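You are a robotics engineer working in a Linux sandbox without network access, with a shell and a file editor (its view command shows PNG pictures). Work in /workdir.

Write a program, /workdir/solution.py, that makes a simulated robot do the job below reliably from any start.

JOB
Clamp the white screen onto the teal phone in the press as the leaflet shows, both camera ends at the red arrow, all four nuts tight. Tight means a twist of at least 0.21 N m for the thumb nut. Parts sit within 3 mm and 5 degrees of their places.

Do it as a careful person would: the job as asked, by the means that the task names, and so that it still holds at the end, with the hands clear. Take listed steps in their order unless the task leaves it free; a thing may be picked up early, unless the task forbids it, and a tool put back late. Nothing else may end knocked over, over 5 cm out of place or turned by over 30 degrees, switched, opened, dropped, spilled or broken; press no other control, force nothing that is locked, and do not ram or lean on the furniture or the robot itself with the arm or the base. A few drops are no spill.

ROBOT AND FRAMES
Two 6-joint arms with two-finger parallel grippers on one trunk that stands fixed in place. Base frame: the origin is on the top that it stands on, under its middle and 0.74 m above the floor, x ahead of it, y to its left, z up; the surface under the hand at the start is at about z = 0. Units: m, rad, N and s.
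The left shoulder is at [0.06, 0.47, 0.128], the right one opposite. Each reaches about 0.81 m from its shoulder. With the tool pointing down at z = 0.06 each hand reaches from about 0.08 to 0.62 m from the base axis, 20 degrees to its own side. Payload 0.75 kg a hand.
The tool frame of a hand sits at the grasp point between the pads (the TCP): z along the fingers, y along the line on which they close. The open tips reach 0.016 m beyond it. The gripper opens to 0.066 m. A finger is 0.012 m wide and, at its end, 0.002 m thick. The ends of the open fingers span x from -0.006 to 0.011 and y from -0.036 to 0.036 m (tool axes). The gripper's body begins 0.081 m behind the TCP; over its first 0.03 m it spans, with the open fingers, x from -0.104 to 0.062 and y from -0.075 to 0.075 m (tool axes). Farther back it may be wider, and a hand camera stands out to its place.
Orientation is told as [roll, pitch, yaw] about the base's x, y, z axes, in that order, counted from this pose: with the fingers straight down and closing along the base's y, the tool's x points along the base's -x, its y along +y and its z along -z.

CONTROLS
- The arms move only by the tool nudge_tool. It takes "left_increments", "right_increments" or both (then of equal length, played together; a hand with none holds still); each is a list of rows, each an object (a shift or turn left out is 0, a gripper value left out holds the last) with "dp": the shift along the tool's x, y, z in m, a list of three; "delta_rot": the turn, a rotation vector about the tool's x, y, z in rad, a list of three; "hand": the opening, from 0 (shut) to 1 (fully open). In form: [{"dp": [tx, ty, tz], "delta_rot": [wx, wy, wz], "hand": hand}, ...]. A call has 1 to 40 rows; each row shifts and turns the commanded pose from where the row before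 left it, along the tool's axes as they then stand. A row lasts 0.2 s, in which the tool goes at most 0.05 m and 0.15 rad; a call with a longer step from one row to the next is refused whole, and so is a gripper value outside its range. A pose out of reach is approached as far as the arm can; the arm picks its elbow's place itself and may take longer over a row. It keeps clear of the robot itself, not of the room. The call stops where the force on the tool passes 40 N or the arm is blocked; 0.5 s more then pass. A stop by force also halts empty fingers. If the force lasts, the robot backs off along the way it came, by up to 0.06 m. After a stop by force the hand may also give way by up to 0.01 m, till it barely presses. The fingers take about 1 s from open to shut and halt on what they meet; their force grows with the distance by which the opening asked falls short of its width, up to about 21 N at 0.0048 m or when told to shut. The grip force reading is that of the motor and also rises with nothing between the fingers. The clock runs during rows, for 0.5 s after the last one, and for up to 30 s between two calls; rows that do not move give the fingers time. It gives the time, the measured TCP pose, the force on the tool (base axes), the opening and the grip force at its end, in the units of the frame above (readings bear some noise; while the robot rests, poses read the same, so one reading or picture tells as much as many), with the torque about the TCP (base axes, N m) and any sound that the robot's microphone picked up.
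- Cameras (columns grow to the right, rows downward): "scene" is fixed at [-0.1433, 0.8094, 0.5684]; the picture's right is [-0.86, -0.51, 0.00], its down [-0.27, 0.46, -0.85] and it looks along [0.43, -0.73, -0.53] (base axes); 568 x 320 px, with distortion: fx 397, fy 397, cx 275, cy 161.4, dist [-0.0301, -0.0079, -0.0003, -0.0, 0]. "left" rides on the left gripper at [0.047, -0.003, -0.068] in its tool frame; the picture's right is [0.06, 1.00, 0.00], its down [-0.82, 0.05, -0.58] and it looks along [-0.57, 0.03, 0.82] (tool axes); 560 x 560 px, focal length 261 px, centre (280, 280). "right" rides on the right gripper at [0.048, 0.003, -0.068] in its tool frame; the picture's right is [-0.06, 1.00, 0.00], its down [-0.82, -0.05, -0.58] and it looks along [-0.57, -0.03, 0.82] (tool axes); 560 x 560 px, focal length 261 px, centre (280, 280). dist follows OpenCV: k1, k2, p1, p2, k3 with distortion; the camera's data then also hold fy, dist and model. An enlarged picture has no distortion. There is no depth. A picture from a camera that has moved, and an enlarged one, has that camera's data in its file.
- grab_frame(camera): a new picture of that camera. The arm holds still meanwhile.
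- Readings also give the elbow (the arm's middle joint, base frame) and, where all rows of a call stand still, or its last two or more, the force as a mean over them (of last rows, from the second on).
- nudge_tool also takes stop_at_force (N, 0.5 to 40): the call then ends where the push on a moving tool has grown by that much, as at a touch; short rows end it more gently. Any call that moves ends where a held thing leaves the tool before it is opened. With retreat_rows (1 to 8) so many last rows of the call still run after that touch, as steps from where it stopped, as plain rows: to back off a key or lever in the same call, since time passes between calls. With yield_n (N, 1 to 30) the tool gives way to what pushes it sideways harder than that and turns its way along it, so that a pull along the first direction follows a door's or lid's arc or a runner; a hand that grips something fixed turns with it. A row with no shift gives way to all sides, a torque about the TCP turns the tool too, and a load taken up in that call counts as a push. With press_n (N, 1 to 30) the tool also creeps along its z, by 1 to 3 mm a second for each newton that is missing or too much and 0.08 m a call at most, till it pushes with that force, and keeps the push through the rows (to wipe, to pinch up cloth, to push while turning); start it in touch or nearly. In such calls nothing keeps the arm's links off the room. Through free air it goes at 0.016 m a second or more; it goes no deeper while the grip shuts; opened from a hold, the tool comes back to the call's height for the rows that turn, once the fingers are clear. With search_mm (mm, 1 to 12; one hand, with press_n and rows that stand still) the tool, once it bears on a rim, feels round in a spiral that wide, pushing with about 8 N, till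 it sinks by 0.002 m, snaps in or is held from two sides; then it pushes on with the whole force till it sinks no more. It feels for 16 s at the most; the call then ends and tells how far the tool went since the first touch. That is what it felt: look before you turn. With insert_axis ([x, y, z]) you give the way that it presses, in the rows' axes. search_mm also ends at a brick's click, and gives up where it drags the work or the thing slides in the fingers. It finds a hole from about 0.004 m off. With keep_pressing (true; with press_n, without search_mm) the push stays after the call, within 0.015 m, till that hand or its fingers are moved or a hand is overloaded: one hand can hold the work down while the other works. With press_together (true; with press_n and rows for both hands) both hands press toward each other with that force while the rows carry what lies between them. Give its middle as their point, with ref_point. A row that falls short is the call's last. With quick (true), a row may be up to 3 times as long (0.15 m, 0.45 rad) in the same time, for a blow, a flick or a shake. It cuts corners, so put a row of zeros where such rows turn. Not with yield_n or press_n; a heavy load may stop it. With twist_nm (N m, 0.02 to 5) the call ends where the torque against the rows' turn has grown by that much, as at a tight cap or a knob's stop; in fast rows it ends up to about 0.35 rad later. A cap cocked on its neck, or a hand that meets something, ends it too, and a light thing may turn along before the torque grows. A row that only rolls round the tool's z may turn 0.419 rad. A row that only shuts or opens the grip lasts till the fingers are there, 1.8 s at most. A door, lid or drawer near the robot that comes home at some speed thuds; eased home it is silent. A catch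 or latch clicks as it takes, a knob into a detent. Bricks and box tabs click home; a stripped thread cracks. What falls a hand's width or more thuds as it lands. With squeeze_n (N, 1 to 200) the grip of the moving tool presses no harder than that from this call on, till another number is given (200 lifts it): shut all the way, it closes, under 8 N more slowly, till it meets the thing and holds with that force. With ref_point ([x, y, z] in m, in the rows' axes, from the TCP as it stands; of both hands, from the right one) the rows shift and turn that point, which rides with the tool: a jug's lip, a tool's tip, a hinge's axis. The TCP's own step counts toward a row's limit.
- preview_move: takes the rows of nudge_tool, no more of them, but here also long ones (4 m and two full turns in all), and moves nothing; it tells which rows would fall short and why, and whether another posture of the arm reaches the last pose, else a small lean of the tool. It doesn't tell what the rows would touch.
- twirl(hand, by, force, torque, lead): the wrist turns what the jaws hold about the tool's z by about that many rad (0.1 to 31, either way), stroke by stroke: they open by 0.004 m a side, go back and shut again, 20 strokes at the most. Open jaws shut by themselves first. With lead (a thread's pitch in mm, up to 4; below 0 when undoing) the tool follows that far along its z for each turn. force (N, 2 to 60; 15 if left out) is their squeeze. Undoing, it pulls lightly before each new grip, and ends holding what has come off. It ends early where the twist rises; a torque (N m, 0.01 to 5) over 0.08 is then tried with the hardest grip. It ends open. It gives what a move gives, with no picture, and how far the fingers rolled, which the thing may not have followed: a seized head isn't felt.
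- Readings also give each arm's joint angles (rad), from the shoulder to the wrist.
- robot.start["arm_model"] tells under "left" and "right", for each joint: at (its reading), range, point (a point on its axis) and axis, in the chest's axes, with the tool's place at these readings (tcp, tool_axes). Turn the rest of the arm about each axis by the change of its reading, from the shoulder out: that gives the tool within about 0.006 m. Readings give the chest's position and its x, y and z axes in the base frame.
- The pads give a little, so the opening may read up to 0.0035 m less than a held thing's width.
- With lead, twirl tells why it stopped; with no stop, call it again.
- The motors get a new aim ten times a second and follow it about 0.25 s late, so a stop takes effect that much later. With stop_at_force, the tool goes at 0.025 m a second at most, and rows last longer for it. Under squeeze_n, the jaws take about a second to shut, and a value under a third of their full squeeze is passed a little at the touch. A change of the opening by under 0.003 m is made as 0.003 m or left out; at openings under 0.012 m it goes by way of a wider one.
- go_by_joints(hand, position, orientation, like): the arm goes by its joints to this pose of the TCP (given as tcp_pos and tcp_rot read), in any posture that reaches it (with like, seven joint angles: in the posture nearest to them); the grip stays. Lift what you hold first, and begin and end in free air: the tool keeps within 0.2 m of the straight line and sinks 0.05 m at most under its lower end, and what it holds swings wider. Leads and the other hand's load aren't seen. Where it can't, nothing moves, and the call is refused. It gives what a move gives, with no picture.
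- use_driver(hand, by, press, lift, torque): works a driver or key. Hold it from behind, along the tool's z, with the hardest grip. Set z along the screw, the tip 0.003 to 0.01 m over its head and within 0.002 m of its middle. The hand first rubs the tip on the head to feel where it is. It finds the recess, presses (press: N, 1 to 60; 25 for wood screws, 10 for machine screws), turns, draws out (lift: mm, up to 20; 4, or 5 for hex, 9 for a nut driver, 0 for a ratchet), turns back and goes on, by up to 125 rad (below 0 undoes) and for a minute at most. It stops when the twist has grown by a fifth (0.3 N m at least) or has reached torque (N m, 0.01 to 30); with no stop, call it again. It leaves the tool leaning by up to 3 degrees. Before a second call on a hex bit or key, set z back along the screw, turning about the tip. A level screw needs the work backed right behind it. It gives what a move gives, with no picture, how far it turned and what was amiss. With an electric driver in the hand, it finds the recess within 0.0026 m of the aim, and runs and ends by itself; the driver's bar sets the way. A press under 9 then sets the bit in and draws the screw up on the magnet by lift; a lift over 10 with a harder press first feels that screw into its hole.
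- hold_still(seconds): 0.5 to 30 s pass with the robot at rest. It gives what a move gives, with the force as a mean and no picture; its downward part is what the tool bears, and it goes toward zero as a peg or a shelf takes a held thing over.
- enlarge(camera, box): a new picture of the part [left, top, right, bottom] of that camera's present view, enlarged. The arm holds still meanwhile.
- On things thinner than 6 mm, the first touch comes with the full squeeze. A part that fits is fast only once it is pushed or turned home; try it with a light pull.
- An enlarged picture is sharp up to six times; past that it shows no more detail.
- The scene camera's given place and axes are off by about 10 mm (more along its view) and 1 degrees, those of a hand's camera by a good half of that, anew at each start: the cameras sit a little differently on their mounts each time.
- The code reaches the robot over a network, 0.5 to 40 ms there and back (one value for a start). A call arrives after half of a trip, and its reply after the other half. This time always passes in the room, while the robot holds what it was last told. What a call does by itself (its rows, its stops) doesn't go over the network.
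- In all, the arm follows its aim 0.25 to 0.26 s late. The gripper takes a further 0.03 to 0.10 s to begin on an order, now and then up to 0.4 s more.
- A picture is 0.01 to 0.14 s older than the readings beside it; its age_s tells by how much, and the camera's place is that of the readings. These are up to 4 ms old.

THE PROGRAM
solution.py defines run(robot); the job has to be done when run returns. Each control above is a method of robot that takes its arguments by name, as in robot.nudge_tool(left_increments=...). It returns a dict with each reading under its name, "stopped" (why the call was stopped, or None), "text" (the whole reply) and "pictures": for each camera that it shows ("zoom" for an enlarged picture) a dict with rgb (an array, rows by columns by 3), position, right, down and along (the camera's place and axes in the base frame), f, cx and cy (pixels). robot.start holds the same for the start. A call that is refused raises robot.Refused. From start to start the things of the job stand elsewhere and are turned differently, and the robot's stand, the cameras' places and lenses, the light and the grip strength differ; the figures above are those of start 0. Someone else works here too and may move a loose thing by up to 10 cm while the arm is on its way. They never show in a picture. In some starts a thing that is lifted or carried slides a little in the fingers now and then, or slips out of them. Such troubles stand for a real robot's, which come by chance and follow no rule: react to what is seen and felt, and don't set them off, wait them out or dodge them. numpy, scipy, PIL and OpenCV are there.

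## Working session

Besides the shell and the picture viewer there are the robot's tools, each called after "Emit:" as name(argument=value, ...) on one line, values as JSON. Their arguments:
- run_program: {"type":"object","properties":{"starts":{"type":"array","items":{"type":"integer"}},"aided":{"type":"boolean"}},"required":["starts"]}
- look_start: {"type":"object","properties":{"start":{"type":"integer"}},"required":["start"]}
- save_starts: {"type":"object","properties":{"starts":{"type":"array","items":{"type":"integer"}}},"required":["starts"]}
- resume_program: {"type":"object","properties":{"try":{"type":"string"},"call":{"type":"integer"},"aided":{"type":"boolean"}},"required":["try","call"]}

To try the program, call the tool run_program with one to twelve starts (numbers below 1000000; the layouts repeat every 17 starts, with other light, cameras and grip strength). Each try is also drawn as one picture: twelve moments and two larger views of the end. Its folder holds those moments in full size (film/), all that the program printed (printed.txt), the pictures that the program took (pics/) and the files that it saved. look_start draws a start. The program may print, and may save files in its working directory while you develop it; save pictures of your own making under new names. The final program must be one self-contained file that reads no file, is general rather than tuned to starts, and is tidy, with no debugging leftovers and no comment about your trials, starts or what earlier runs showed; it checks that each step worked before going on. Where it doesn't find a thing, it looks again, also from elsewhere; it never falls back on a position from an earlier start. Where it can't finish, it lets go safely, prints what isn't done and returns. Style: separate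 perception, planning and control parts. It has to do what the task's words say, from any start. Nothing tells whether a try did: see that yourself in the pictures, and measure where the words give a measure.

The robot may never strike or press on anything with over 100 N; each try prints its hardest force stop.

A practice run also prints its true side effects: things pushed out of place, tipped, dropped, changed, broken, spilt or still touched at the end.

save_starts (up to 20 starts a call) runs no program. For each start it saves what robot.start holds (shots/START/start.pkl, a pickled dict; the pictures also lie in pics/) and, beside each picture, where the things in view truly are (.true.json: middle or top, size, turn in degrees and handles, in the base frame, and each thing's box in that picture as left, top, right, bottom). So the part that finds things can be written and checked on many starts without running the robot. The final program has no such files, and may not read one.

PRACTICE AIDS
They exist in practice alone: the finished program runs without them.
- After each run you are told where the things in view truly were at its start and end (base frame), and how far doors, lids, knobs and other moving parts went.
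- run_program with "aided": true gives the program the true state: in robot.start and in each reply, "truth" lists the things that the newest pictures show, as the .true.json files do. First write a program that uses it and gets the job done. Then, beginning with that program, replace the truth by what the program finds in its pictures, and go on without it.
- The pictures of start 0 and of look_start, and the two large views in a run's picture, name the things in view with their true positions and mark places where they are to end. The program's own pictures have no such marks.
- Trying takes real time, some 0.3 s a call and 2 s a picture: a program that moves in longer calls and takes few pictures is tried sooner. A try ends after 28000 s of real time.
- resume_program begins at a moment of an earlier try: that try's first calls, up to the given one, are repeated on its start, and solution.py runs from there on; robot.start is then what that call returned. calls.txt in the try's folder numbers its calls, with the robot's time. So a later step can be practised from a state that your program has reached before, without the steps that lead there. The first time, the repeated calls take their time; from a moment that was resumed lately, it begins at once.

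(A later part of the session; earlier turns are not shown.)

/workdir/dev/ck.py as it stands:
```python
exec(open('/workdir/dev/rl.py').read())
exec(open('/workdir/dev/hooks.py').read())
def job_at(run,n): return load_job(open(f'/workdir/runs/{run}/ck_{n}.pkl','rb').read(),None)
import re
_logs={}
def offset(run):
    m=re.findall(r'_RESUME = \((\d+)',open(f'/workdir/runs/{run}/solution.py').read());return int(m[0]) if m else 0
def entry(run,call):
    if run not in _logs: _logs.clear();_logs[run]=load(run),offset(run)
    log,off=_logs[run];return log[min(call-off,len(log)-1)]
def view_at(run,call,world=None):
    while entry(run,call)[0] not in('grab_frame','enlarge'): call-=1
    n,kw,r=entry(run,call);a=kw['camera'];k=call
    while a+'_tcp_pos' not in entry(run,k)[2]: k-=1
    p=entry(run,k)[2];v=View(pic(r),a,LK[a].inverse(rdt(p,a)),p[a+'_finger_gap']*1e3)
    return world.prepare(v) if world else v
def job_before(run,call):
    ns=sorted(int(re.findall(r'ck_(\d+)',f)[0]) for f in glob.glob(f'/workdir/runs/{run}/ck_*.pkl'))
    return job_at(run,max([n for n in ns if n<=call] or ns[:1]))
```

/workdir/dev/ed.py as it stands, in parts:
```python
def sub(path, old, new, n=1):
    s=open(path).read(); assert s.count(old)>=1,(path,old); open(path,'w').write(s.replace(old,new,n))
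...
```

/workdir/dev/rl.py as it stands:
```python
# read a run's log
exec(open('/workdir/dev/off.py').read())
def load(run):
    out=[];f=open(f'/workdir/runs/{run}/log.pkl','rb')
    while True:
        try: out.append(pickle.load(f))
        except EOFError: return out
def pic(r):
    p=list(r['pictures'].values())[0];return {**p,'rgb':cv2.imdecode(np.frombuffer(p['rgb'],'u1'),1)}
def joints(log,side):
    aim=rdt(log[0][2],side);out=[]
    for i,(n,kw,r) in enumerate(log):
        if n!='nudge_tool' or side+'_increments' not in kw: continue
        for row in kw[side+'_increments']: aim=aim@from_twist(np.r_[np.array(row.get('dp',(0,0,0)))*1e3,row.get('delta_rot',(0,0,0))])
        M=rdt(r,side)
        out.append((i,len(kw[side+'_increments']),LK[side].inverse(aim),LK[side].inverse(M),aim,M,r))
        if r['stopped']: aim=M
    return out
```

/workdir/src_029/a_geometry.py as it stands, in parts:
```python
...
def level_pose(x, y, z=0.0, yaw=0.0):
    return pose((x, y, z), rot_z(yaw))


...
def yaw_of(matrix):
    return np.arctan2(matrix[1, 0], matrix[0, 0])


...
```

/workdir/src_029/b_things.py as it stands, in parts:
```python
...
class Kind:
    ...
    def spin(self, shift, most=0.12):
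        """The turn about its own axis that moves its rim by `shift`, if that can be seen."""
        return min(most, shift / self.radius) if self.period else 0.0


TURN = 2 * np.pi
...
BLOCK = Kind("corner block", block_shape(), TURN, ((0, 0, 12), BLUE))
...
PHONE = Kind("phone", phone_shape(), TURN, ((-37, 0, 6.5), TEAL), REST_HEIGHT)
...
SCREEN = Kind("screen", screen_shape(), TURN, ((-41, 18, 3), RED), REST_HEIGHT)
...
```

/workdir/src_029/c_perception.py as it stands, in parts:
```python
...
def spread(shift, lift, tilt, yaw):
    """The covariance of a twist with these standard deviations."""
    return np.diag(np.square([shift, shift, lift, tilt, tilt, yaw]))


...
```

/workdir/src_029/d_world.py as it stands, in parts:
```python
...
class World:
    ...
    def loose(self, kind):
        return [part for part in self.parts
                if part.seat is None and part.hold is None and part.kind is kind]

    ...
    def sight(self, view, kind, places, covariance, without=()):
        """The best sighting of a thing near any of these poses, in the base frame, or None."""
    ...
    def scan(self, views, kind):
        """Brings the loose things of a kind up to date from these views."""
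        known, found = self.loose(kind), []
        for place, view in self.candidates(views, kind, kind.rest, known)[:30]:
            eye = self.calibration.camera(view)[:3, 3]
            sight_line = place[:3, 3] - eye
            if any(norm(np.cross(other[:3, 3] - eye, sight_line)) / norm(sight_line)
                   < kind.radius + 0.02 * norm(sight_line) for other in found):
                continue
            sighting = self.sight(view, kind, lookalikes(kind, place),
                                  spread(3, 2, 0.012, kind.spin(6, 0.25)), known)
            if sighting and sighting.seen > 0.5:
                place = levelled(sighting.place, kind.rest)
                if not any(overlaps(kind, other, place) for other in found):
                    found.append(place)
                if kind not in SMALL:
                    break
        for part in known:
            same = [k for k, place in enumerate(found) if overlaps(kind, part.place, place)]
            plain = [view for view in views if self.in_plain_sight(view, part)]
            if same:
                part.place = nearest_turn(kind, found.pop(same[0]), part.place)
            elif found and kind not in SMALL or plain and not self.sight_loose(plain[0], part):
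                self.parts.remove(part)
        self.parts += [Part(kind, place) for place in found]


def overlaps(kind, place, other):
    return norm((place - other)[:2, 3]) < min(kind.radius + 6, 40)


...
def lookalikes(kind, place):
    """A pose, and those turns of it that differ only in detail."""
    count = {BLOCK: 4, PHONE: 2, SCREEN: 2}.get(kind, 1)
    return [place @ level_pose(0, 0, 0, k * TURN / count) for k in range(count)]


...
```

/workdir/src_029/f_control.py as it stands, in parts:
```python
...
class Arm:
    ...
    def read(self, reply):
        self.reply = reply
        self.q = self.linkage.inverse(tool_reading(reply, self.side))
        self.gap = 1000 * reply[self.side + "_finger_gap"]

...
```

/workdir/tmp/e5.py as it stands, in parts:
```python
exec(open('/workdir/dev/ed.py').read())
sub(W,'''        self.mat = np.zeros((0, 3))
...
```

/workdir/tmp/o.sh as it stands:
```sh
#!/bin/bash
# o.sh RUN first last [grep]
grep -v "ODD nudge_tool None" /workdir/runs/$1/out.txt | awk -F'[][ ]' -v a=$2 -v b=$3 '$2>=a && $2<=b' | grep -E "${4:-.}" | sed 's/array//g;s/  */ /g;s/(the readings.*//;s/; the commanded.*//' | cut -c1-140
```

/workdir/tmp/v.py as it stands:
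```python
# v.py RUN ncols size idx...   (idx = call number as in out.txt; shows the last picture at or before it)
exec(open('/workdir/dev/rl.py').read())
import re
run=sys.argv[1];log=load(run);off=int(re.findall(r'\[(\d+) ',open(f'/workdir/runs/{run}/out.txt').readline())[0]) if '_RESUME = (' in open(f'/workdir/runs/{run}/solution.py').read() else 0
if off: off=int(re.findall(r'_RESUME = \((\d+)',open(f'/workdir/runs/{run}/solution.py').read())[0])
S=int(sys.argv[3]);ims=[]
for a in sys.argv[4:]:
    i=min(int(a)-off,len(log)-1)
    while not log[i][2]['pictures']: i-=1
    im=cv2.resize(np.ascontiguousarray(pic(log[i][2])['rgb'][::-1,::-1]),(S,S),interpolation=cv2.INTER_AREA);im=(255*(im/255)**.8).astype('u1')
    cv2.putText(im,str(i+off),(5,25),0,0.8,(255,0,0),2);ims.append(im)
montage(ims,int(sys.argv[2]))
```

```bash
cd /workdir && tmp/o.sh 029_start8 935 1030; echo; tmp/o.sh 029_start2 990 1075
```

```text
[939 1257s] check press [ 0.32 -0.71 0. 0. 0. 0.2 ] [(([338., 80., 28.]), -97.0, 0, [0.0, 0.056])]
[939 1257s] checkpoint
[939 1257s] PLAN thumb nut right cost 0.02 tilt 0 table [200. 0.]
[948 1275s] take thumb nut at [234.89 -70.75 -0.17] err [-1.24 -0.89 -2.56 -0.75 0.31 -0.14]
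[952 1279s] hold [-0.75 0.03 -0.94 0.33 0.83 -9.14] gap 25.0 
[955 1282s] hold [-0. -0. 0.01 0.01 -0.01 0.09] gap 25.0 
[960 1289s] checkpoint
[960 1289s] PLAN thumb nut left cost 0.02 tilt 0 seat [394.12 162.03]
[969 1307s] take thumb nut at [202.55 -0.52 -0.04] err [ 0.09 0.75 -2.56 0.22 0.11 -0.23]
[973 1311s] hold [-1.74 0.03 -0.47 -0.1 0.09 7.56] gap 25.0 
[974 1318s] arrived [-0.06 0.05 10.37 -1.48 -0.51 0.2 ] bend 1.35
[976 1319s] hold [-0.01 -0. 0.04 -0.02 0.06 0.01] gap 25.0 
[978 1320s] press False
[980 1321s] stud [-1.96 0.8 0.28 0. 0. 0. ]
[980 1321s] ready [-2.17 13.9 34.61 -1.48 -0.49 0.31] [-1.32 0.03 16.63]
[982 1323s] ODD nudge_tool stopped in row 3 (left hand): the force on the tool passed its limit at 40 N 
[982 1323s] TROUBLE stopped in row 3 (left hand): the force on the tool passed its limit at 40 N 
[986 1333s] hold [ 0.13 -0.04 0.14 0.55 0.67 -0.59] gap 25.0 
[991 1341s] PLAN thumb nut left cost 0.03 tilt 0 seat [394.12 162.03]
[1001 1352s] take thumb nut at [203.21 -0.05 -0.17] err [ 0.02 -0.45 1.45 0.21 0.16 -0.11]
[1005 1356s] hold [ 0.02 0.07 0.08 -0.23 0.1 -0.33] gap 26.0 
[1006 1365s] arrived [ 1.29 0.26 11.42 -1.55 -0.79 -0.09] bend 1.36
[1008 1366s] hold [ 0.01 0.01 0.02 -0.06 0.06 -0.1 ] gap 26.0 
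[1010 1366s] press [-0.75 0.55 -0.89 0.1 -0.08 0.01]
[1012 1367s] stud [ 0.05 -0.15 1.25 -0.1 0.08 -0.01]
[1012 1367s] ready [-0.25 14.09 35.57 -1.65 -0.74 -0.08] [ 1.59 0.08 21.19]
[1014 1370s] above [-0.19 0.94 6.58 0.46 0.18 -0.34]
[1015 1371s] down [-0.18 0.84 6.28 0.14 0.08 -0.04]
[1019 1376s] hold [ 0.8 -0.09 -0.34 0.14 1.01 -7.32] gap 25.2 
[1019 1376s] started 5.83 [(([391., 162., 62.]), -83.0, 0, [0.055, 0.07])]
[1025 1384s] nut z 54.78 [-2.33 -1.42 1.62] [(([391., 162., 62.]), -83.0, 0, [0.055, 0.07])]
[1029 1387s] nut z 54.67 [ 0.15 -0.19 -0.7 ] [(([391., 162., 62.]), -83.0, 0, [0.055, 0.07])]

[994 1326s] take thumb nut at [ 291.01 -267.87 0.52] err [ 0.79 0.45 0.14 -0.29 -0.16 -0.02]
[998 1330s] hold [-0.89 0.03 -0.07 0.4 -0.4 -8.79] gap 25.0 
[1001 1334s] hold [ 0.41 -0.04 1.46 0.04 2.68 1. ] gap 25.0 
[1006 1342s] checkpoint
[1006 1342s] PLAN thumb nut left cost 0.64 tilt 0 seat [418.58 59.33]
[1017 1362s] take thumb nut at [199.96 -3.05 -0.13] err [-3.14 -1.96 -1.92 -0.15 0.01 -0.35]
[1021 1366s] hold [ 0.47 -0.05 0.29 -0.01 0.19 8. ] gap 25.2 
[1021 1366s] TROUBLE the nut sits askew in the fingers
[1025 1369s] hold [ 0.01 -0. -0.01 0.03 0.01 -0.03] gap 25.2 
[1030 1377s] PLAN thumb nut left cost 0.65 tilt 0 seat [418.58 59.33]
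[1038 1386s] take thumb nut at [199.68 -3.21 0.01] err [-0.94 -1.04 1.94 0.03 -0. 0.16]
[1042 1390s] hold [-0.56 -0.04 -1.22 -0.19 -0.21 0. ] gap 26.8 
[1043 1396s] arrived [ 0.62 -0.12 -2.32 -0.25 0.66 0.03] bend 0.82
[1045 1397s] hold [ 0. -0. 0.05 -0.05 0.16 0.08] gap 26.8 
[1047 1398s] press [-0.42 0.41 0.42 -0. 0.18 0. ]
[1049 1399s] stud [-0.31 0.15 -0.98 0. -0.18 -0. ]
[1049 1399s] ready [-1.5 13. 23.2 -0.34 0.69 0.07] [ 0.7 -0.05 20.4 ]
[1053 1404s] above [-0.42 1.02 6.69 0.06 -0.04 -0.08]
[1054 1405s] down [-0.51 1.02 7. -0.05 -0.02 -0.2 ]
[1058 1410s] hold [ 1.56 -0.03 2.9 0.12 0.43 4.15] gap 26.8 SLID
[1058 1410s] started 5.26 [(([318., 66., 57.]), -21.0, 0, [0.049, 0.064])]
[1064 1418s] nut z 54.50 [-3.12 -0.42 4.02] [(([318., 66., 57.]), -21.0, 0, [0.049, 0.064])]
[1068 1421s] nut z 54.11 [ 0.96 -0.43 -3.27] [(([318., 66., 57.]), -21.0, 0, [0.049, 0.064])]
[1072 1424s] nut z 54.38 [-1.47 -0.13 -2.45] [(([318., 66., 57.]), -21.0, 0, [0.049, 0.064])]
```

```bash
cd /workdir && cat tmp/p.py; python tmp/p.py 029_start8 left 972 986; python tmp/v.py 029_start8 3 500 976 978 980 986 1008 1010
```

```text
# p.py RUN side first last: true-ish tool pose, force
exec(open('/workdir/dev/ck.py').read())
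run,side,a,b=sys.argv[1],sys.argv[2],int(sys.argv[3]),int(sys.argv[4]);job=job_before(run,a);prev=None
for c in range(a,b+1):
    n,kw,r=entry(run,c)
    if n!='nudge_tool' or side+'_increments' not in kw or (len(kw[side+'_increments'])==1 and len(sys.argv)<6): continue
    q=LK[side].inverse(rdt(r,side));T=job.calibration.tool(side,q)
    B=[(np.round(np.array(t['centre'][:2])*1e3),t['yaw']) for t in r.get('truth',[]) if 'base' in t['name']]
    print(c,len(kw[side+'_increments']),T[:3,3].round(1),'tilt',np.degrees(T[:2,2]).round(1),'yaw %.0f'%np.degrees(yaw_of(T)),'bend %.2f'%(q[2]-.196),'gap %.1f'%(r[side+'_finger_gap']*1e3),r[side+'_wrist_force'],*B)
974 34 [390.6 175.4 100.9] tilt [ 0.7 -1.6] yaw -75 bend 1.35 gap 25.0 [3.9, -3.2, 4.0] (array([338.,  80.]), -97.0)
981 4 [391.1 160.8  75.9] tilt [-0.8  0.5] yaw -76 bend 1.30 gap 25.0 [-8.9, 10.3, -2.3] (array([338.,  80.]), -97.0)
982 3 [391.8 161.9  73.8] tilt [-0.5  0.4] yaw -75 bend 1.31 gap 25.0 [4.6, -3.8, 1.3] (array([338.,  80.]), -96.0)
983 7 [392.9 161.5 100.6] tilt [-0.7  0.9] yaw -75 bend 1.25 gap 25.0 [0.7, 0.2, -8.1] (array([338.,  80.]), -96.0)
984 33 [201.2   3.   84.3] tilt [0.5 0.9] yaw 112 bend 1.09 gap 25.0 [1.1, -3.4, 3.5] (array([338.,  80.]), -96.0)
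```

View /workdir/tmp/a.png

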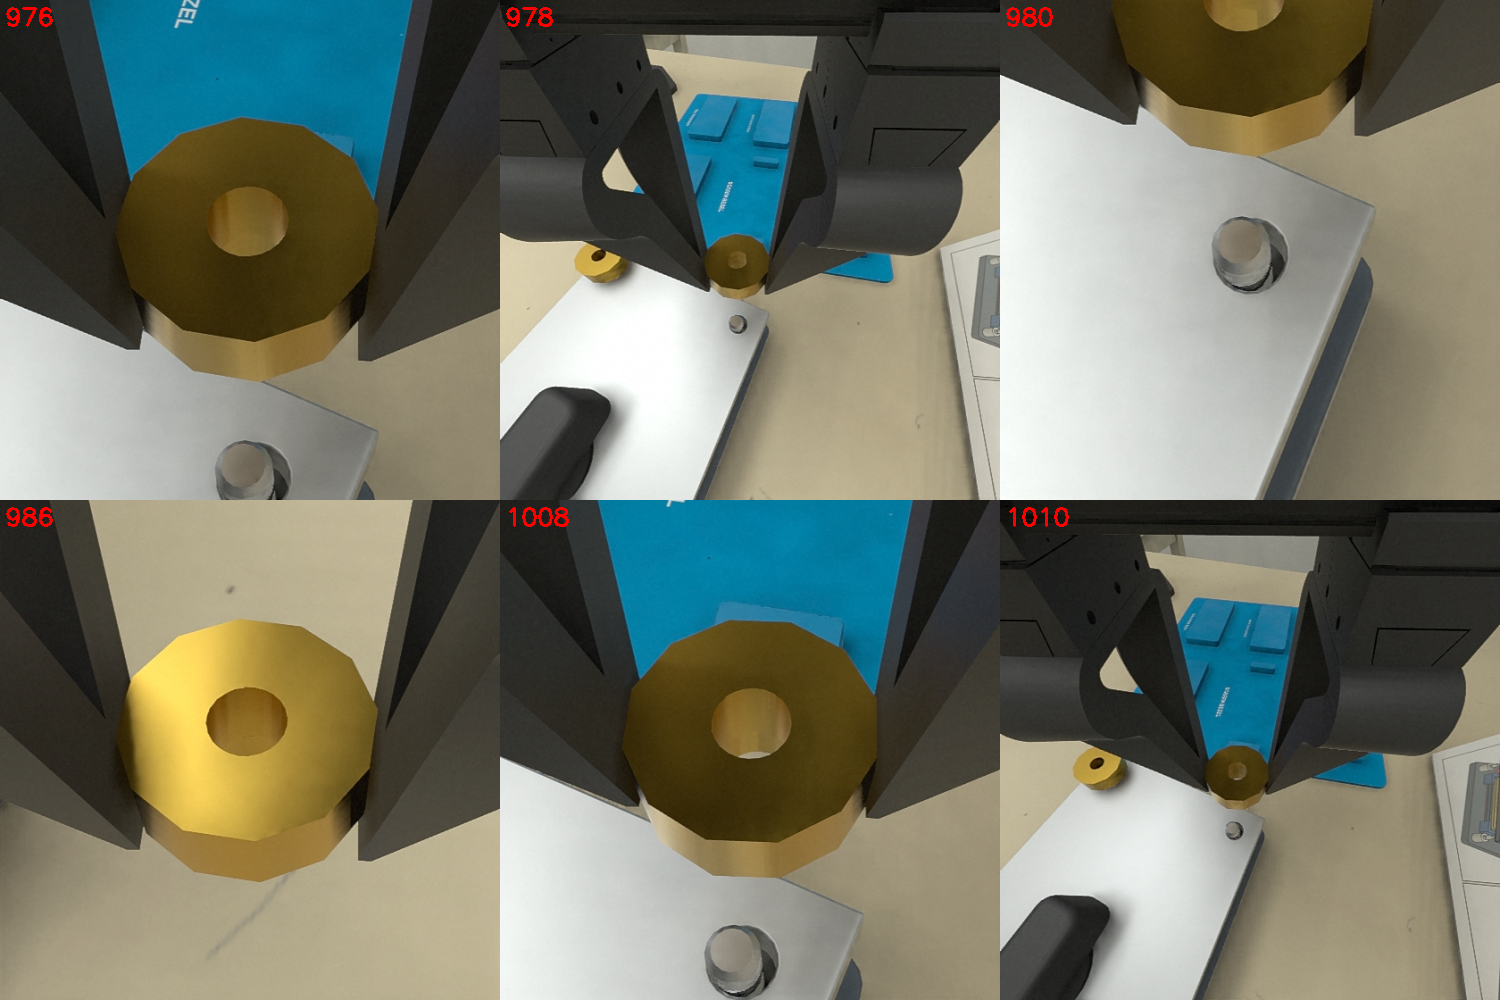

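```bash
cd /workdir && cat dev/ed.py; python - <<'E'
exec(open('/workdir/dev/ed.py').read())
sub(W,"count = {BLOCK: 4, PHONE: 2, SCREEN: 2}.get(kind, 1)","count = {BLOCK: 4, PHONE: 2, SCREEN: 2}.get(kind, 1)")
sub(W,"""            sighting = self.sight(view, kind, lookalikes(kind, place),
                                  spread(3, 2, 0.012, kind.spin(6, 0.25)), known)
""","""            starts = lookalikes(kind, place)
            if kind is BLOCK:
                starts += lookalikes(kind, place @ level_pose(0, 0, 0, TURN / 8))
            starts += [part.place for part in known if overlaps(kind, part.place, place)]
            sighting = self.sight(view, kind, starts, spread(3, 2, 0.012, kind.spin(6, 0.25)), known)
""")
E
cat > tmp/t1.py <<'E'
exec(open('/workdir/dev/ck.py').read())
run='029_start7'
for c in (210,214):
  for forget in (0,1):
    job=job_at(run,206);w=job.world
    if forget: w.parts.remove(w.loose(BLOCK)[0])
    v=view_at(run,c,w);w.scan([v],BLOCK)
    print([(p.place[:3,3].round(1),yaw_of(p.place)) for p in w.loose(BLOCK)])
E
python tmp/t1.py; ./build.sh; sed -n 1,150p src/b_things.py
```

```text
def sub(path, old, new, n=1):
    s=open(path).read(); assert s.count(old)>=1,(path,old); open(path,'w').write(s.replace(old,new,n))
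def between(path,a,b,new):
    s=open(path).read(); i=s.index(a); j=s.index(b,i); open(path,'w').write(s[:i]+new+s[j:])
A,B,P,W,L,C,J=['/workdir/src/'+n+'.py' for n in ('a_geometry','b_things','c_perception','d_world','e_planning','f_control','g_job')]
[(array([160.9, 100.2,   0. ]), np.float64(-0.00509672057584208))]
[(array([160.8, 100.2,   0. ]), np.float64(-0.004671406295300274))]
[(array([160.5,  98.5,   0. ]), np.float64(0.0008383101270291174))]
[(array([160.5,  98.5,   0. ]), np.float64(0.0008383101270291174))]
built


# ======================================================================================
# The things of the job: what they look like and where they belong
# ======================================================================================

OTHER, TABLE, LIGHT, SLATE, BLACK, BLUE, CYAN, TEAL, RED, YELLOW, HIDDEN = range(11)

BASE_TOP, STUD_TOP, STUD_RADIUS = 17.5, 56.0, 3.95
STUD = np.array([86.1, 46.05])
POCKET, POCKET_DEPTH = np.array([58.35, 25.35]), 5.6
BLOCK_HEIGHT, SLEEVE_HEIGHT, NUT_HEIGHT, PLATE_THICKNESS = 24.0, 21.0, 15.0, 10.0
PLATE_SEAT, NUT_SEAT, PITCH, REST_HEIGHT = 39.0, 49.0, 1.25, 11.0
ARROW = np.array([(-83, -6), (-83, -2), (-83, 2), (-83, 6), (-87, -3.5), (-87, 0), (-87, 3.5),
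                  (-91, 0)])
SHOULDERS = {"left": (60, 470, 128), "right": (60, -470, 128)}


class Shape:
    """A rigid thing as edges, patches of colour and convex solids, in its own frame.

    A `plain` thing is too dark to show any edges but those of its silhouette.
    """

    def __init__(self, plain=False):
        self.plain = plain
        self.edges = np.zeros((0, 6))
        self.patches = np.zeros((0, 3))
        self.colours = np.zeros(0, int)
        self.rods = []
        self.solids = []
        self.corners = np.zeros((0, 3))

    def line(self, start, end, count, margin=0.1):
        start, way = np.array(start, float), np.subtract(end, start)
        points = start + np.outer(np.linspace(margin, 1 - margin, count), way)
        self.edges = np.r_[self.edges, np.c_[points, np.tile(unit(way), (count, 1))]]

    def loop(self, outline, z, count, margin=0.15):
        for start, end in zip(outline, np.roll(outline, 1, 0)):
            self.line((*start, z), (*end, z), count, margin)

    def border(self, x0, x1, y0, y1, z, radius, counts):
        """The straight stretches of a rectangle with rounded corners."""
        for y in (y0, y1):
            self.line((x0 + radius, y, z), (x1 - radius, y, z), counts[0], 0.02)
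        for x in (x0, x1):
            self.line((x, y0 + radius, z), (x, y1 - radius, z), counts[1], 0.02)

    def ring(self, radius, z, count, centre=(0, 0)):
        out = circle(1, count)
        self.edges = np.r_[self.edges, np.c_[out * radius + centre, np.full(count, z),
                                             -out[:, 1], out[:, 0], np.zeros(count)]]

    def rod(self, radius, start, end, count):
        """A cylinder, whose two outlines depend on where it is seen from."""
        self.rods.append((radius, np.linspace(start, end, count), unit(np.subtract(end, start))))

    def paint(self, colour, places, z):
        places = np.reshape(places, (-1, 2))
        self.patches = np.r_[self.patches, np.c_[places, np.full(len(places), z)]]
        self.colours = np.r_[self.colours, np.full(len(places), colour)]

    def solid(self, corners):
        planes = ConvexHull(corners).equations
        self.solids.append(planes[np.unique(planes.round(5), axis=0, return_index=True)[1]])
        self.corners = np.r_[self.corners, corners]

    def prism(self, outline, z0, z1):
        self.solid([(*point, z) for point in outline for z in (z0, z1)])

    def edges_from(self, eye):
        if self.plain:
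            rays = self.edges[:, :3] - eye
            aside = np.cross(rays, self.edges[:, 3:])
            aside *= 0.05 / norm(aside, axis=1, keepdims=True)
            one, other = (self.hides(eye, eye + 2 * (rays + way), 0) for way in (aside, -aside))
            return self.edges[one != other]
        rows = [self.edges]
        for radius, axis, along in self.rods:
            aside = np.cross(along, eye - axis[0])
            half = np.arccos(radius / max(norm(aside), radius))
            for way in (1, -1):
                out = np.cos(half) * np.cross(unit(aside), along) + way * np.sin(half) * unit(aside)
                rows.append(np.c_[axis + radius * out, np.tile(along, (len(axis), 1))])
        return np.vstack(rows)

    def hides(self, eye, points, margin):
        """Which points the solids, grown by `margin`, hide from the eye."""
        hidden = np.zeros(len(points), bool)
        for planes in self.solids:
            near = planes[:, :3] @ eye + planes[:, 3] - margin
            far = points @ planes[:, :3].T + planes[:, 3] - margin
            cut = near / np.where(abs(near - far) < 1e-9, 1e-9, near - far)
            enter = np.where((near > 0) & (far <= 0), cut, 0).max(1)
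            leave = np.where((near <= 0) & (far > 0), cut, 1).min(1)
            hidden |= (enter < leave) & ~((near > 0) & (far > 0)).any(1)
        return hidden

    def distance(self, points):
        """A lower bound on each point's distance from the solids, negative inside."""
        return np.min([(points @ planes[:, :3].T + planes[:, 3]).max(1)
                       for planes in self.solids], axis=0)


def grid(xs, ys):
    return np.array(list(itertools.product(xs, ys)), float)


def stud_shape():
    shape = Shape()
    shape.ring(3.0, STUD_TOP, 20)
    shape.rod(STUD_RADIUS, (0, 0, STUD_TOP - 8), (0, 0, STUD_TOP - 1.5), 8)
    shape.prism(circle(STUD_RADIUS, 12), BASE_TOP, STUD_TOP - 1)
    return shape


def base_shape():
    shape = Shape()
    shape.border(-102, 102, -64, 64, BASE_TOP, 7, (36, 22))
    half = 12.35
    inner, outer = POCKET - half, POCKET + half
    for corner in CORNERS:
        pocket = rectangle(-half, half, -half, half) + POCKET * corner
        shape.loop(pocket, BASE_TOP, 6)
        shape.loop(pocket, BASE_TOP - POCKET_DEPTH, 4, 0.2)
        shape.rod(STUD_RADIUS, (*STUD * corner, BASE_TOP + 5), (*STUD * corner, STUD_TOP - 4), 6)
        shape.ring(3.0, STUD_TOP, 8, STUD * corner)
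        shape.prism(circle(STUD_RADIUS, 8, STUD * corner), BASE_TOP, STUD_TOP - 1)
    shape.loop([(-98.7, 0), (-79.85, 13.65), (-79.85, -13.65)], BASE_TOP, 7)
    shape.prism(rounded_rectangle(102, 64, 7), 0, BASE_TOP - POCKET_DEPTH)
    for strip in ((-102, 102, outer[1], 64), (-102, 102, -64, -outer[1]),
                  (-102, 102, -inner[1], inner[1]), (-102, -outer[0], -64, 64),
                  (outer[0], 102, -64, 64), (-inner[0], inner[0], -64, 64)):
        shape.prism(rectangle(*strip), 0, BASE_TOP)
    shape.paint(SLATE, grid(np.linspace(-68, 68, 7), (-59, -43, 0, 43, 59)), BASE_TOP)
    shape.paint(SLATE, grid((-96, -78, 78, 96), (-28, 28)), BASE_TOP)
    shape.paint(SLATE, grid((80, 88, 96), (-6, 6)), BASE_TOP)
    shape.paint(RED, ARROW, BASE_TOP)
    return shape


def block_shape():
    shape = Shape()
    half, wall, lip, foot = 12.0, 3.95, 6.35, 0.7
    top, floor, bevel = BLOCK_HEIGHT, 5.55, BLOCK_HEIGHT - 2.4
    shape.loop([(half, half), (-half, half), (-half, lip), (lip, lip), (lip, -half),
                (half, -half)], top, 6)
    for z in (bevel, floor):
        shape.line((-half, wall, z), (wall, wall, z), 6)
```

Emit:
run_program(starts=[10,11,14,15,13,16], aided=true)

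```text
start 10: the program ran to its end; ended at 845 s after 553 calls; force stops 0; side effects: none; picture: runs/030_start10/film.png
truly, at the start (base frame, m): press base middle [0.364, 0.068, 0.028], turned -110.0 degrees; silicone pad middle [0.203, 0.332, 0.013], turned -97.0 degrees; teal phone body middle [0.222, 0.481, 0.014], turned -97.0 degrees; screen bezel middle [0.29, 0.321, 0.012], turned -97.0 degrees; white touch screen middle [0.309, 0.47, 0.012], turned -97.0 degrees; yellow cushion middle [0.378, 0.31, 0.014], turned -97.0 degrees; corner block middle [0.297, -0.238, 0.012], turned -134.0 degrees; spacer sleeve middle [0.189, -0.255, 0.011], turned -153.0 degrees; corner block middle [0.236, 0.133, 0.012], turned 11.0 degrees; spacer sleeve middle [0.412, -0.376, 0.011], turned -173.0 degrees; corner block middle [0.218, -0.336, 0.012], turned -49.0 degrees; spacer sleeve middle [0.256, -0.163, 0.011], turned -5.0 degrees; corner block middle [0.169, 0.049, 0.012], turned 17.0 degrees; spacer sleeve middle [0.217, -0.092, 0.011], turned 149.0 degrees; pressure plate middle [0.445, -0.25, 0.02], turned -180.0 degrees; thumb nut middle [0.388, -0.093, 0.008], turned -118.0 degrees
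truly, at the end (base frame, m): press base middle [0.364, 0.068, 0.028], turned -110.0 degrees; silicone pad middle [0.364, 0.067, 0.02], turned -110.0 degrees; teal phone body middle [0.364, 0.067, 0.025], turned -110.0 degrees; screen bezel middle [0.364, 0.067, 0.029], turned -110.0 degrees; white touch screen middle [0.364, 0.067, 0.031], turned -110.0 degrees; yellow cushion middle [0.363, 0.068, 0.036], turned -110.0 degrees; corner block middle [0.32, 0.021, 0.024], turned 160.0 degrees; spacer sleeve middle [0.377, -0.029, 0.029], turned -140.0 degrees; corner block middle [0.408, 0.113, 0.024], turned -20.0 degrees; spacer sleeve middle [0.412, -0.376, 0.011], turned -173.0 degrees; corner block middle [0.367, 0.004, 0.024], turned -110.0 degrees; spacer sleeve middle [0.291, 0.003, 0.029], turned 2.0 degrees; corner block middle [0.36, 0.131, 0.024], turned 70.0 degrees; spacer sleeve middle [0.349, 0.164, 0.029], turned -165.0 degrees; pressure plate middle [0.445, -0.25, 0.02], turned -180.0 degrees; thumb nut middle [0.388, -0.093, 0.008], turned -118.0 degrees
<run_path>.Trouble: no arm can bring a sleeve to its seat

start 11: the program ran to its end; ended at 1681 s after 1276 calls; force stops 0; side effects: none; picture: runs/030_start11/film.png
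truly, at the start (base frame, m): press base middle [0.361, -0.032, 0.028], turned 90.0 degrees; silicone pad middle [0.196, 0.254, 0.013], turned -110.0 degrees; teal phone body middle [0.248, 0.395, 0.014], turned -110.0 degrees; screen bezel middle [0.278, 0.223, 0.012], turned -110.0 degrees; white touch screen middle [0.331, 0.364, 0.012], turned -110.0 degrees; yellow cushion middle [0.361, 0.193, 0.014], turned -110.0 degrees; corner block middle [0.372, -0.196, 0.012], turned -124.0 degrees; spacer sleeve middle [0.256, -0.025, 0.011], turned 151.0 degrees; corner block middle [0.227, 0.051, 0.012], turned 159.0 degrees; spacer sleeve middle [0.383, -0.443, 0.011], turned -139.0 degrees; corner block middle [0.247, -0.445, 0.012], turned -17.0 degrees; spacer sleeve middle [0.212, -0.294, 0.011], turned -4.0 degrees; corner block middle [0.125, -0.107, 0.012], turned -53.0 degrees; spacer sleeve middle [0.243, -0.092, 0.011], turned 25.0 degrees; pressure plate middle [0.47, -0.29, 0.02], turned -90.0 degrees; thumb nut middle [0.302, -0.217, 0.008], turned 106.0 degrees
truly, at the end (base frame, m): press base middle [0.359, -0.031, 0.028], turned 89.0 degrees; spacer sleeve middle [0.314, 0.055, 0.029], turned 144.0 degrees; pressure plate middle [0.359, -0.03, 0.059], turned -91.0 degrees; thumb nut middle [0.314, 0.055, 0.057], turned 176.0 degrees; thumb nut middle [0.312, -0.117, 0.057], turned -146.0 degrees; thumb nut middle [0.406, 0.054, 0.057], turned 94.0 degrees; thumb nut middle [0.404, -0.118, 0.057], turned 4.0 degrees; phone parts rest middle [0.301, 0.295, 0.006], turned -110.0 degrees

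start 14: the program ran to its end; ended at 1636 s after 1236 calls; force stops 1, the hardest at 40 N; side effects: none; picture: runs/030_start14/film.png
truly, at the start (base frame, m): press base middle [0.355, -0.071, 0.028], turned 91.0 degrees; silicone pad middle [0.157, 0.137, 0.013], turned -92.0 degrees; teal phone body middle [0.164, 0.286, 0.014], turned -92.0 degrees; screen bezel middle [0.245, 0.133, 0.012], turned -92.0 degrees; white touch screen middle [0.252, 0.283, 0.012], turned -92.0 degrees; yellow cushion middle [0.333, 0.129, 0.014], turned -92.0 degrees; corner block middle [0.132, -0.082, 0.012], turned -145.0 degrees; spacer sleeve middle [0.412, -0.468, 0.011], turned -165.0 degrees; corner block middle [0.201, -0.098, 0.012], turned -43.0 degrees; spacer sleeve middle [0.21, -0.21, 0.011], turned 35.0 degrees; corner block middle [0.235, 0.001, 0.012], turned -15.0 degrees; spacer sleeve middle [0.593, -0.312, 0.011], turned -65.0 degrees; corner block middle [0.454, -0.511, 0.012], turned 147.0 degrees; spacer sleeve middle [0.12, -0.25, 0.011], turned 136.0 degrees; pressure plate middle [0.47, -0.29, 0.02], turned -90.0 degrees; thumb nut middle [0.477, -0.073, 0.008], turned -150.0 degrees
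truly, at the end (base frame, m): press base middle [0.337, -0.066, 0.028], turned 100.0 degrees; pressure plate middle [0.337, -0.066, 0.059], turned -80.0 degrees; thumb nut middle [0.367, 0.027, 0.057], turned -90.0 degrees; thumb nut middle [0.307, -0.158, 0.057], turned -75.0 degrees; thumb nut middle [0.276, 0.011, 0.057], turned 1.0 degrees; thumb nut middle [0.397, -0.142, 0.057], turned 108.0 degrees; phone parts rest middle [0.244, 0.208, 0.006], turned -92.0 degrees

start 15: the program ran to its end; ended at 2321 s after 1864 calls; force stops 1, the hardest at 47 N; side effects: pr nut1 is still touched; picture: runs/030_start15/film.png
truly, at the start (base frame, m): press base middle [0.321, 0.048, 0.028], turned 80.0 degrees; silicone pad middle [0.231, 0.273, 0.013], turned -93.0 degrees; teal phone body middle [0.24, 0.423, 0.014], turned -93.0 degrees; screen bezel middle [0.319, 0.268, 0.012], turned -93.0 degrees; white touch screen middle [0.328, 0.418, 0.012], turned -93.0 degrees; yellow cushion middle [0.407, 0.263, 0.014], turned -93.0 degrees; corner block middle [0.079, 0.123, 0.012], turned -52.0 degrees; spacer sleeve middle [0.212, -0.064, 0.011], turned -147.0 degrees; corner block middle [0.29, -0.322, 0.012], turned -51.0 degrees; spacer sleeve middle [0.122, -0.129, 0.011], turned 124.0 degrees; corner block middle [0.119, 0.031, 0.012], turned 94.0 degrees; spacer sleeve middle [0.212, 0.093, 0.011], turned 37.0 degrees; corner block middle [0.113, -0.059, 0.012], turned 122.0 degrees; spacer sleeve middle [0.291, -0.199, 0.011], turned -46.0 degrees; pressure plate middle [0.452, -0.282, 0.02], turned 60.0 degrees; thumb nut middle [0.39, -0.121, 0.008], turned 60.0 degrees
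truly, at the end (base frame, m): press base middle [0.322, 0.047, 0.028], turned 79.0 degrees; spacer sleeve middle [0.293, 0.141, 0.029], turned 58.0 degrees; pressure plate middle [0.323, 0.047, 0.062], turned -101.0 degrees; thumb nut middle [0.26, -0.028, 0.057], turned -172.0 degrees; thumb nut middle [0.293, 0.14, 0.062], turned 111.0 degrees; thumb nut middle [0.312, -0.261, 0.008], turned 76.0 degrees; thumb nut middle [0.35, -0.046, 0.057], turned 30.0 degrees; phone parts rest middle [0.319, 0.343, 0.006], turned -93.0 degrees; press leaflet middle [0.582, 0.085, 0.133], turned -89.0 degrees
<run_path>.Trouble: the nut does not get tight

start 13: the program ran to its end; ended at 1810 s after 1364 calls; force stops 0; side effects: none; picture: runs/030_start13/film.png
truly, at the start (base frame, m): press base middle [0.443, -0.035, 0.028], turned 95.0 degrees; silicone pad middle [0.23, 0.192, 0.013], turned -87.0 degrees; teal phone body middle [0.222, 0.342, 0.014], turned -87.0 degrees; screen bezel middle [0.318, 0.197, 0.012], turned -87.0 degrees; white touch screen middle [0.31, 0.346, 0.012], turned -87.0 degrees; yellow cushion middle [0.406, 0.202, 0.014], turned -87.0 degrees; corner block middle [0.296, 0.014, 0.012], turned -141.0 degrees; spacer sleeve middle [0.079, -0.332, 0.011], turned -27.0 degrees; corner block middle [0.222, 0.075, 0.012], turned -87.0 degrees; spacer sleeve middle [0.117, -0.249, 0.011], turned 74.0 degrees; corner block middle [0.236, -0.205, 0.012], turned -82.0 degrees; spacer sleeve middle [0.175, -0.118, 0.011], turned 139.0 degrees; corner block middle [0.26, -0.097, 0.012], turned -41.0 degrees; spacer sleeve middle [0.277, -0.15, 0.011], turned 1.0 degrees; pressure plate middle [0.448, -0.282, 0.02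], turned -92.0 degrees; thumb nut middle [0.331, -0.117, 0.008], turned -94.0 degrees
truly, at the end (base frame, m): press base middle [0.401, -0.023, 0.028], turned 101.0 degrees; pressure plate middle [0.402, -0.022, 0.059], turned -79.0 degrees; thumb nut middle [0.339, 0.053, 0.057], turned 22.0 degrees; thumb nut middle [0.373, -0.116, 0.057], turned -150.0 degrees; thumb nut middle [0.43, 0.071, 0.057], turned -100.0 degrees; thumb nut middle [0.463, -0.098, 0.057], turned 25.0 degrees; phone parts rest middle [0.31, 0.271, 0.006], turned -87.0 degrees

start 16: the program ran to its end; ended at 1690 s after 1258 calls; force stops 0; side effects: none; picture: runs/030_start16/film.png
truly, at the start (base frame, m): press base middle [0.398, 0.0, 0.028], turned -2.0 degrees; silicone pad middle [0.252, 0.345, 0.013], turned -98.0 degrees; teal phone body middle [0.273, 0.494, 0.014], turned -98.0 degrees; screen bezel middle [0.339, 0.333, 0.012], turned -98.0 degrees; white touch screen middle [0.36, 0.481, 0.012], turned -98.0 degrees; yellow cushion middle [0.426, 0.32, 0.014], turned -98.0 degrees; corner block middle [0.336, 0.103, 0.012], turned -42.0 degrees; spacer sleeve middle [0.132, -0.268, 0.011], turned 81.0 degrees; corner block middle [0.337, -0.228, 0.012], turned 103.0 degrees; spacer sleeve middle [0.219, 0.207, 0.011], turned 8.0 degrees; corner block middle [0.274, 0.156, 0.012], turned 2.0 degrees; spacer sleeve middle [0.335, -0.145, 0.011], turned 178.0 degrees; corner block middle [0.169, 0.025, 0.012], turned -87.0 degrees; spacer sleeve middle [0.107, -0.126, 0.011], turned -142.0 degrees; pressure plate middle [0.441, -0.25, 0.02], turned -87.0 degrees; thumb nut middle [0.187, 0.088, 0.008], turned 163.0 degrees
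truly, at the end (base frame, m): press base middle [0.355, -0.01, 0.028], turned 8.0 degrees; spacer sleeve middle [0.447, -0.042, 0.029], turned 31.0 degrees; pressure plate middle [0.356, -0.01, 0.059], turned -172.0 degrees; thumb nut middle [0.264, 0.023, 0.057], turned 171.0 degrees; thumb nut middle [0.277, -0.068, 0.057], turned 96.0 degrees; thumb nut middle [0.447, -0.043, 0.057], turned -98.0 degrees; thumb nut middle [0.434, 0.048, 0.057], turned -150.0 degrees; phone parts rest middle [0.346, 0.407, 0.006], turned -98.0 degrees
```

```bash
cd /workdir; for s in 10 11 14 15 13 16; do echo "== $s"; tmp/o.sh 030_start$s 0 9999 "TROUBLE|DONE|SLID|PUSH|ODD.*limit|sound|left the|end;|Error" ; tmp/o.sh 030_start$s 0 9999 TWIST | awk '{printf "%s ",$4}'; echo; done
```

```text
== 10
[287 484s] PUSH [393.17 100.67 35.81] 14.31
[298 510s] TROUBLE the arm fell short
[309 534s] TROUBLE the arm fell short
[329 564s] hold [-2.66 0.09 6.49 -1.23 1.18 0.14] gap 57.6 SLID
[538 820s] TROUBLE no arm can bring a sleeve to its seat
[541 826s] TROUBLE no arm can bring a sleeve to its seat
[544 831s] TROUBLE no arm can bring a sleeve to its seat
[547 835s] TROUBLE no arm can bring a sleeve to its seat
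[550 840s] TROUBLE no arm can bring a sleeve to its seat
[553 845s] TROUBLE no arm can bring a sleeve to its seat
[553 845s] end; real 696 s, cpu 129 s

== 11
[289 437s] PUSH [382.88 -29.62 32.73] 2.73
[299 452s] PUSH [356.7 -89.03 34.35] 4.35
[1276 1681s] DONE
[1276 1681s] end; real 2128 s, cpu 131 s
0.42 0.41 0.1 0.43 0.41 0.45 0.45 0.5 0.47 
== 14
[80 142s] ODD nudge_tool stopped in row 2 (left hand): the force on the tool passed its limit at 40 N 
[160 246s] hold [-0.37 0.25 -1.96 0.2 0.29 0.94] gap 23.1 SLID
[261 384s] PUSH [ 364.32 -104.37 35.14] 13.64
[373 545s] hold [-2.63 -0.06 1.28 -0.19 -0.12 0.06] gap 56.3 SLID
[553 770s] PUSH [286.95 -11.73 54.43] 5.43
[853 1156s] hold [-4.44 0.03 0.96 -0.08 -0.27 5.7 ] gap 24.9 SLID
[1236 1636s] DONE
[1236 1636s] end; real 2134 s, cpu 145 s
0.42 0.45 0.44 0.42 0.49 0.47 0.42 0.51 
== 15
[224 408s] hold [ 0.47 -0.16 -3.48 0.47 0.54 -0.04] gap 23.0 SLID
[504 743s] hold [ 1.42 0.01 2.38 0. 0.04 -0. ] gap 15.7 SLID
[534 785s] ODD nudge_tool stopped in row 10 (right hand): the held thing left the tool
[534 785s] TROUBLE stopped in row 10 (right hand): the held thing left the tool
[575 871s] PUSH [286.33 119.2 53.51] 4.51
[578 880s] ODD nudge_tool stopped in row 9 (left hand): the force on the tool passed its limit at 47 N 
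[578 880s] TROUBLE stopped in row 9 (left hand): the force on the tool passed its limit at 47 N 
[1175 1597s] TROUBLE the nut does not get tight
[1421 1855s] TROUBLE the nut does not get tight
[1574 2011s] TROUBLE the nut does not get tight
[1610 2050s] TROUBLE the arm fell short
[1681 2126s] TROUBLE the arm fell short
[1864 2321s] TROUBLE the nut does not get tight
[1864 2321s] end; real 2742 s, cpu 183 s
0.4 0.4 
== 13
[717 986s] TROUBLE the nut has slipped from the fingers
[718 988s] ODD nudge_tool stopped in row 2 (right hand): the held thing left the tool
[944 1252s] TROUBLE the nut has slipped from the fingers
[1138 1534s] hold [-2.05 0.07 0.26 -0.08 -0.15 -8.11] gap 25.0 SLID
[1154 1556s] hold [ 0.48 -0.1 3. 0.26 0.33 0.33] gap 25.0 SLID
[1364 1810s] DONE
[1364 1810s] end; real 2482 s, cpu 152 s
0.22 0.39 0.43 0.43 0.41 0.44 0.49 0.48 0.42 
== 16
[382 566s] hold [-0.19 -0.04 3.92 -0.08 -0.07 -0.01] gap 57.2 SLID
[408 596s] hold [-1.94 0.15 0.7 0.09 -0.03 -0.02] gap 56.2 SLID
[411 600s] hold [ 1.81 0.47 -1.33 -0.14 0.47 0.19] gap 56.2 SLID
[617 881s] hold [-0.42 0.04 -2.03 0.39 0.21 -0.76] gap 27.0 SLID
[707 1007s] hold [-1.32 0.03 -2.06 0.11 -0.21 -9.33] gap 25.1 SLID
[986 1351s] hold [-2.55 -0.04 0.33 0.38 -0.13 -8.32] gap 25.1 SLID
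[1025 1411s] hold [ 0.23 -0.03 2.47 0.72 0.19 -1.99] gap 25.1 SLID
[1258 1690s] DONE
[1258 1690s] end; real 2002 s, cpu 155 s
0.42 0.11 0.41 0.36 0.4 0.43 0.27 0.32 0.4 0.32 
```

```bash
cd /workdir && tmp/o.sh 030_start10 255 345; echo ...;  tmp/o.sh 030_start10 430 560 "PLAN|TROUBLE|RESULT"
```

```text
[263 458s] take silicone pad at [202.89 332.96 10.39] err [-0.2 0.43 0.16 0.02 -0.1 -0.32]
[267 462s] hold [ 0.23 0.05 -0.54 -0.24 0.11 0.22] gap 57.4 
[268 466s] arrived [ 0.61 1.12 -8.34 0.73 0.55 0.27] bend 1.0
[270 467s] hold [-0.06 -0.04 0.07 -0.09 -0.08 -0.07] gap 57.4 
[272 468s] press [-0. -0.36 0.14 -0.06 -0.03 0.02]
[275 471s] press [-0.13 -0.39 -0.09 -0.05 -0.07 -0.02]
[277 472s] hold [ 0.03 -0.01 -0.13 -0.01 -0.16 0.01] gap 57.4 
[277 472s] ready [-0.38 1.46 23.8 0.4 0.29 -0.25] [ 2.09 0. 10.68]
[278 473s] above [ 0.38 0.24 22.74 0.13 0.06 0.13]
[279 475s] down [ 1.02 -0.93 6.22 0.13 -0.21 -0.1 ]
[284 480s] RESULT silicone pad sup 1.00 col 1.00 seen 0.97 [ 2.13 -0.88 8.43 -5.56 -14.11 -0.01]
[287 484s] RESULT silicone pad sup 1.00 col 1.00 seen 0.96 [ 2.08 -0.65 9.37 -5.35 -14.87 0.02]
[287 484s] PUSH [393.17 100.67 35.81] 14.31
[290 491s] pushed [ 0.85 -0.6 -13.99 0.15 -0.11 -0.09]
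[294 496s] RESULT silicone pad sup 0.97 col 1.00 seen 0.74 [ 0.39 -0.3 0.66 0.03 -0.08 0.01]
[294 496s] checkpoint
[294 496s] PLAN phone left cost 2.87 tilt 12 seat [361.24 67.77]
[298 510s] TROUBLE the arm fell short
[301 514s] PLAN phone left cost 2.96 tilt 12 seat [361.24 67.77]
[309 534s] TROUBLE the arm fell short
[312 538s] PLAN phone left cost 3.28 tilt 24 seat [361.24 67.77]
[322 553s] take phone at [223.68 484.26 8.54] err [ 2.34 -0.2 2.8 -0.3 0.05 0.8 ]
[326 558s] hold [-0.05 -0.42 -1.41 0.68 0.42 -0.94] gap 57.6 
[327 563s] arrived [ 0.02 3.26 -12.43 1.61 0.24 0.19] bend 1.27
[329 564s] hold [-2.66 0.09 6.49 -1.23 1.18 0.14] gap 57.6 SLID
[331 565s] press [-0.03 0.49 -0.21 -0.15 -0.07 0.01]
[334 567s] press [ 0.26 0.47 -0.27 -0.15 -0.05 0.03]
[336 568s] hold [ 0.18 -0.11 0.28 0.91 -0.45 0.14] gap 57.6 
[336 568s] ready [-0.44 0.28 22.56 0.51 -0.57 0.07] [-2.28 -0.45 20.37]
[343 578s] above [ 0.06 -0.3 18.09 0.04 0.01 0.03]
[344 579s] down [ 0.81 -0.71 -0.08 0.05 0.03 -0.09]
...
[440 688s] RESULT cushion sup 1.00 col 1.00 seen 1.00 [-0.54 0.04 -0.24 0.15 -0.3 0.18]
[440 688s] PLAN sleeve right cost 0.06 tilt 0 seat [287.48 3.54]
[471 728s] RESULT sleeve sup 0.95 col 1.00 seen 0.80 [ 0.03 -0.73 2.09 0.32 -0.02 -0. ]
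[471 728s] PLAN sleeve right cost 0.07 tilt 6 seat [373.53 -28.77]
[503 766s] RESULT sleeve sup 0.97 col 1.00 seen 0.83 [-0.74 -1.09 2.19 0.32 -0.12 0. ]
[503 766s] PLAN sleeve left cost 0.49 tilt 12 seat [348.9 164.77]
[507 780s] PLAN sleeve left cost 0.60 tilt 18 seat [348.9 164.77]
[538 820s] RESULT sleeve sup 0.96 col 1.00 seen 0.83 [-1.24 0.89 2.3 -0.27 -0.11 -0. ]
[538 820s] TROUBLE no arm can bring a sleeve to its seat
[541 826s] TROUBLE no arm can bring a sleeve to its seat
[544 831s] TROUBLE no arm can bring a sleeve to its seat
[547 835s] TROUBLE no arm can bring a sleeve to its seat
[550 840s] TROUBLE no arm can bring a sleeve to its seat
[553 845s] TROUBLE no arm can bring a sleeve to its seat
```

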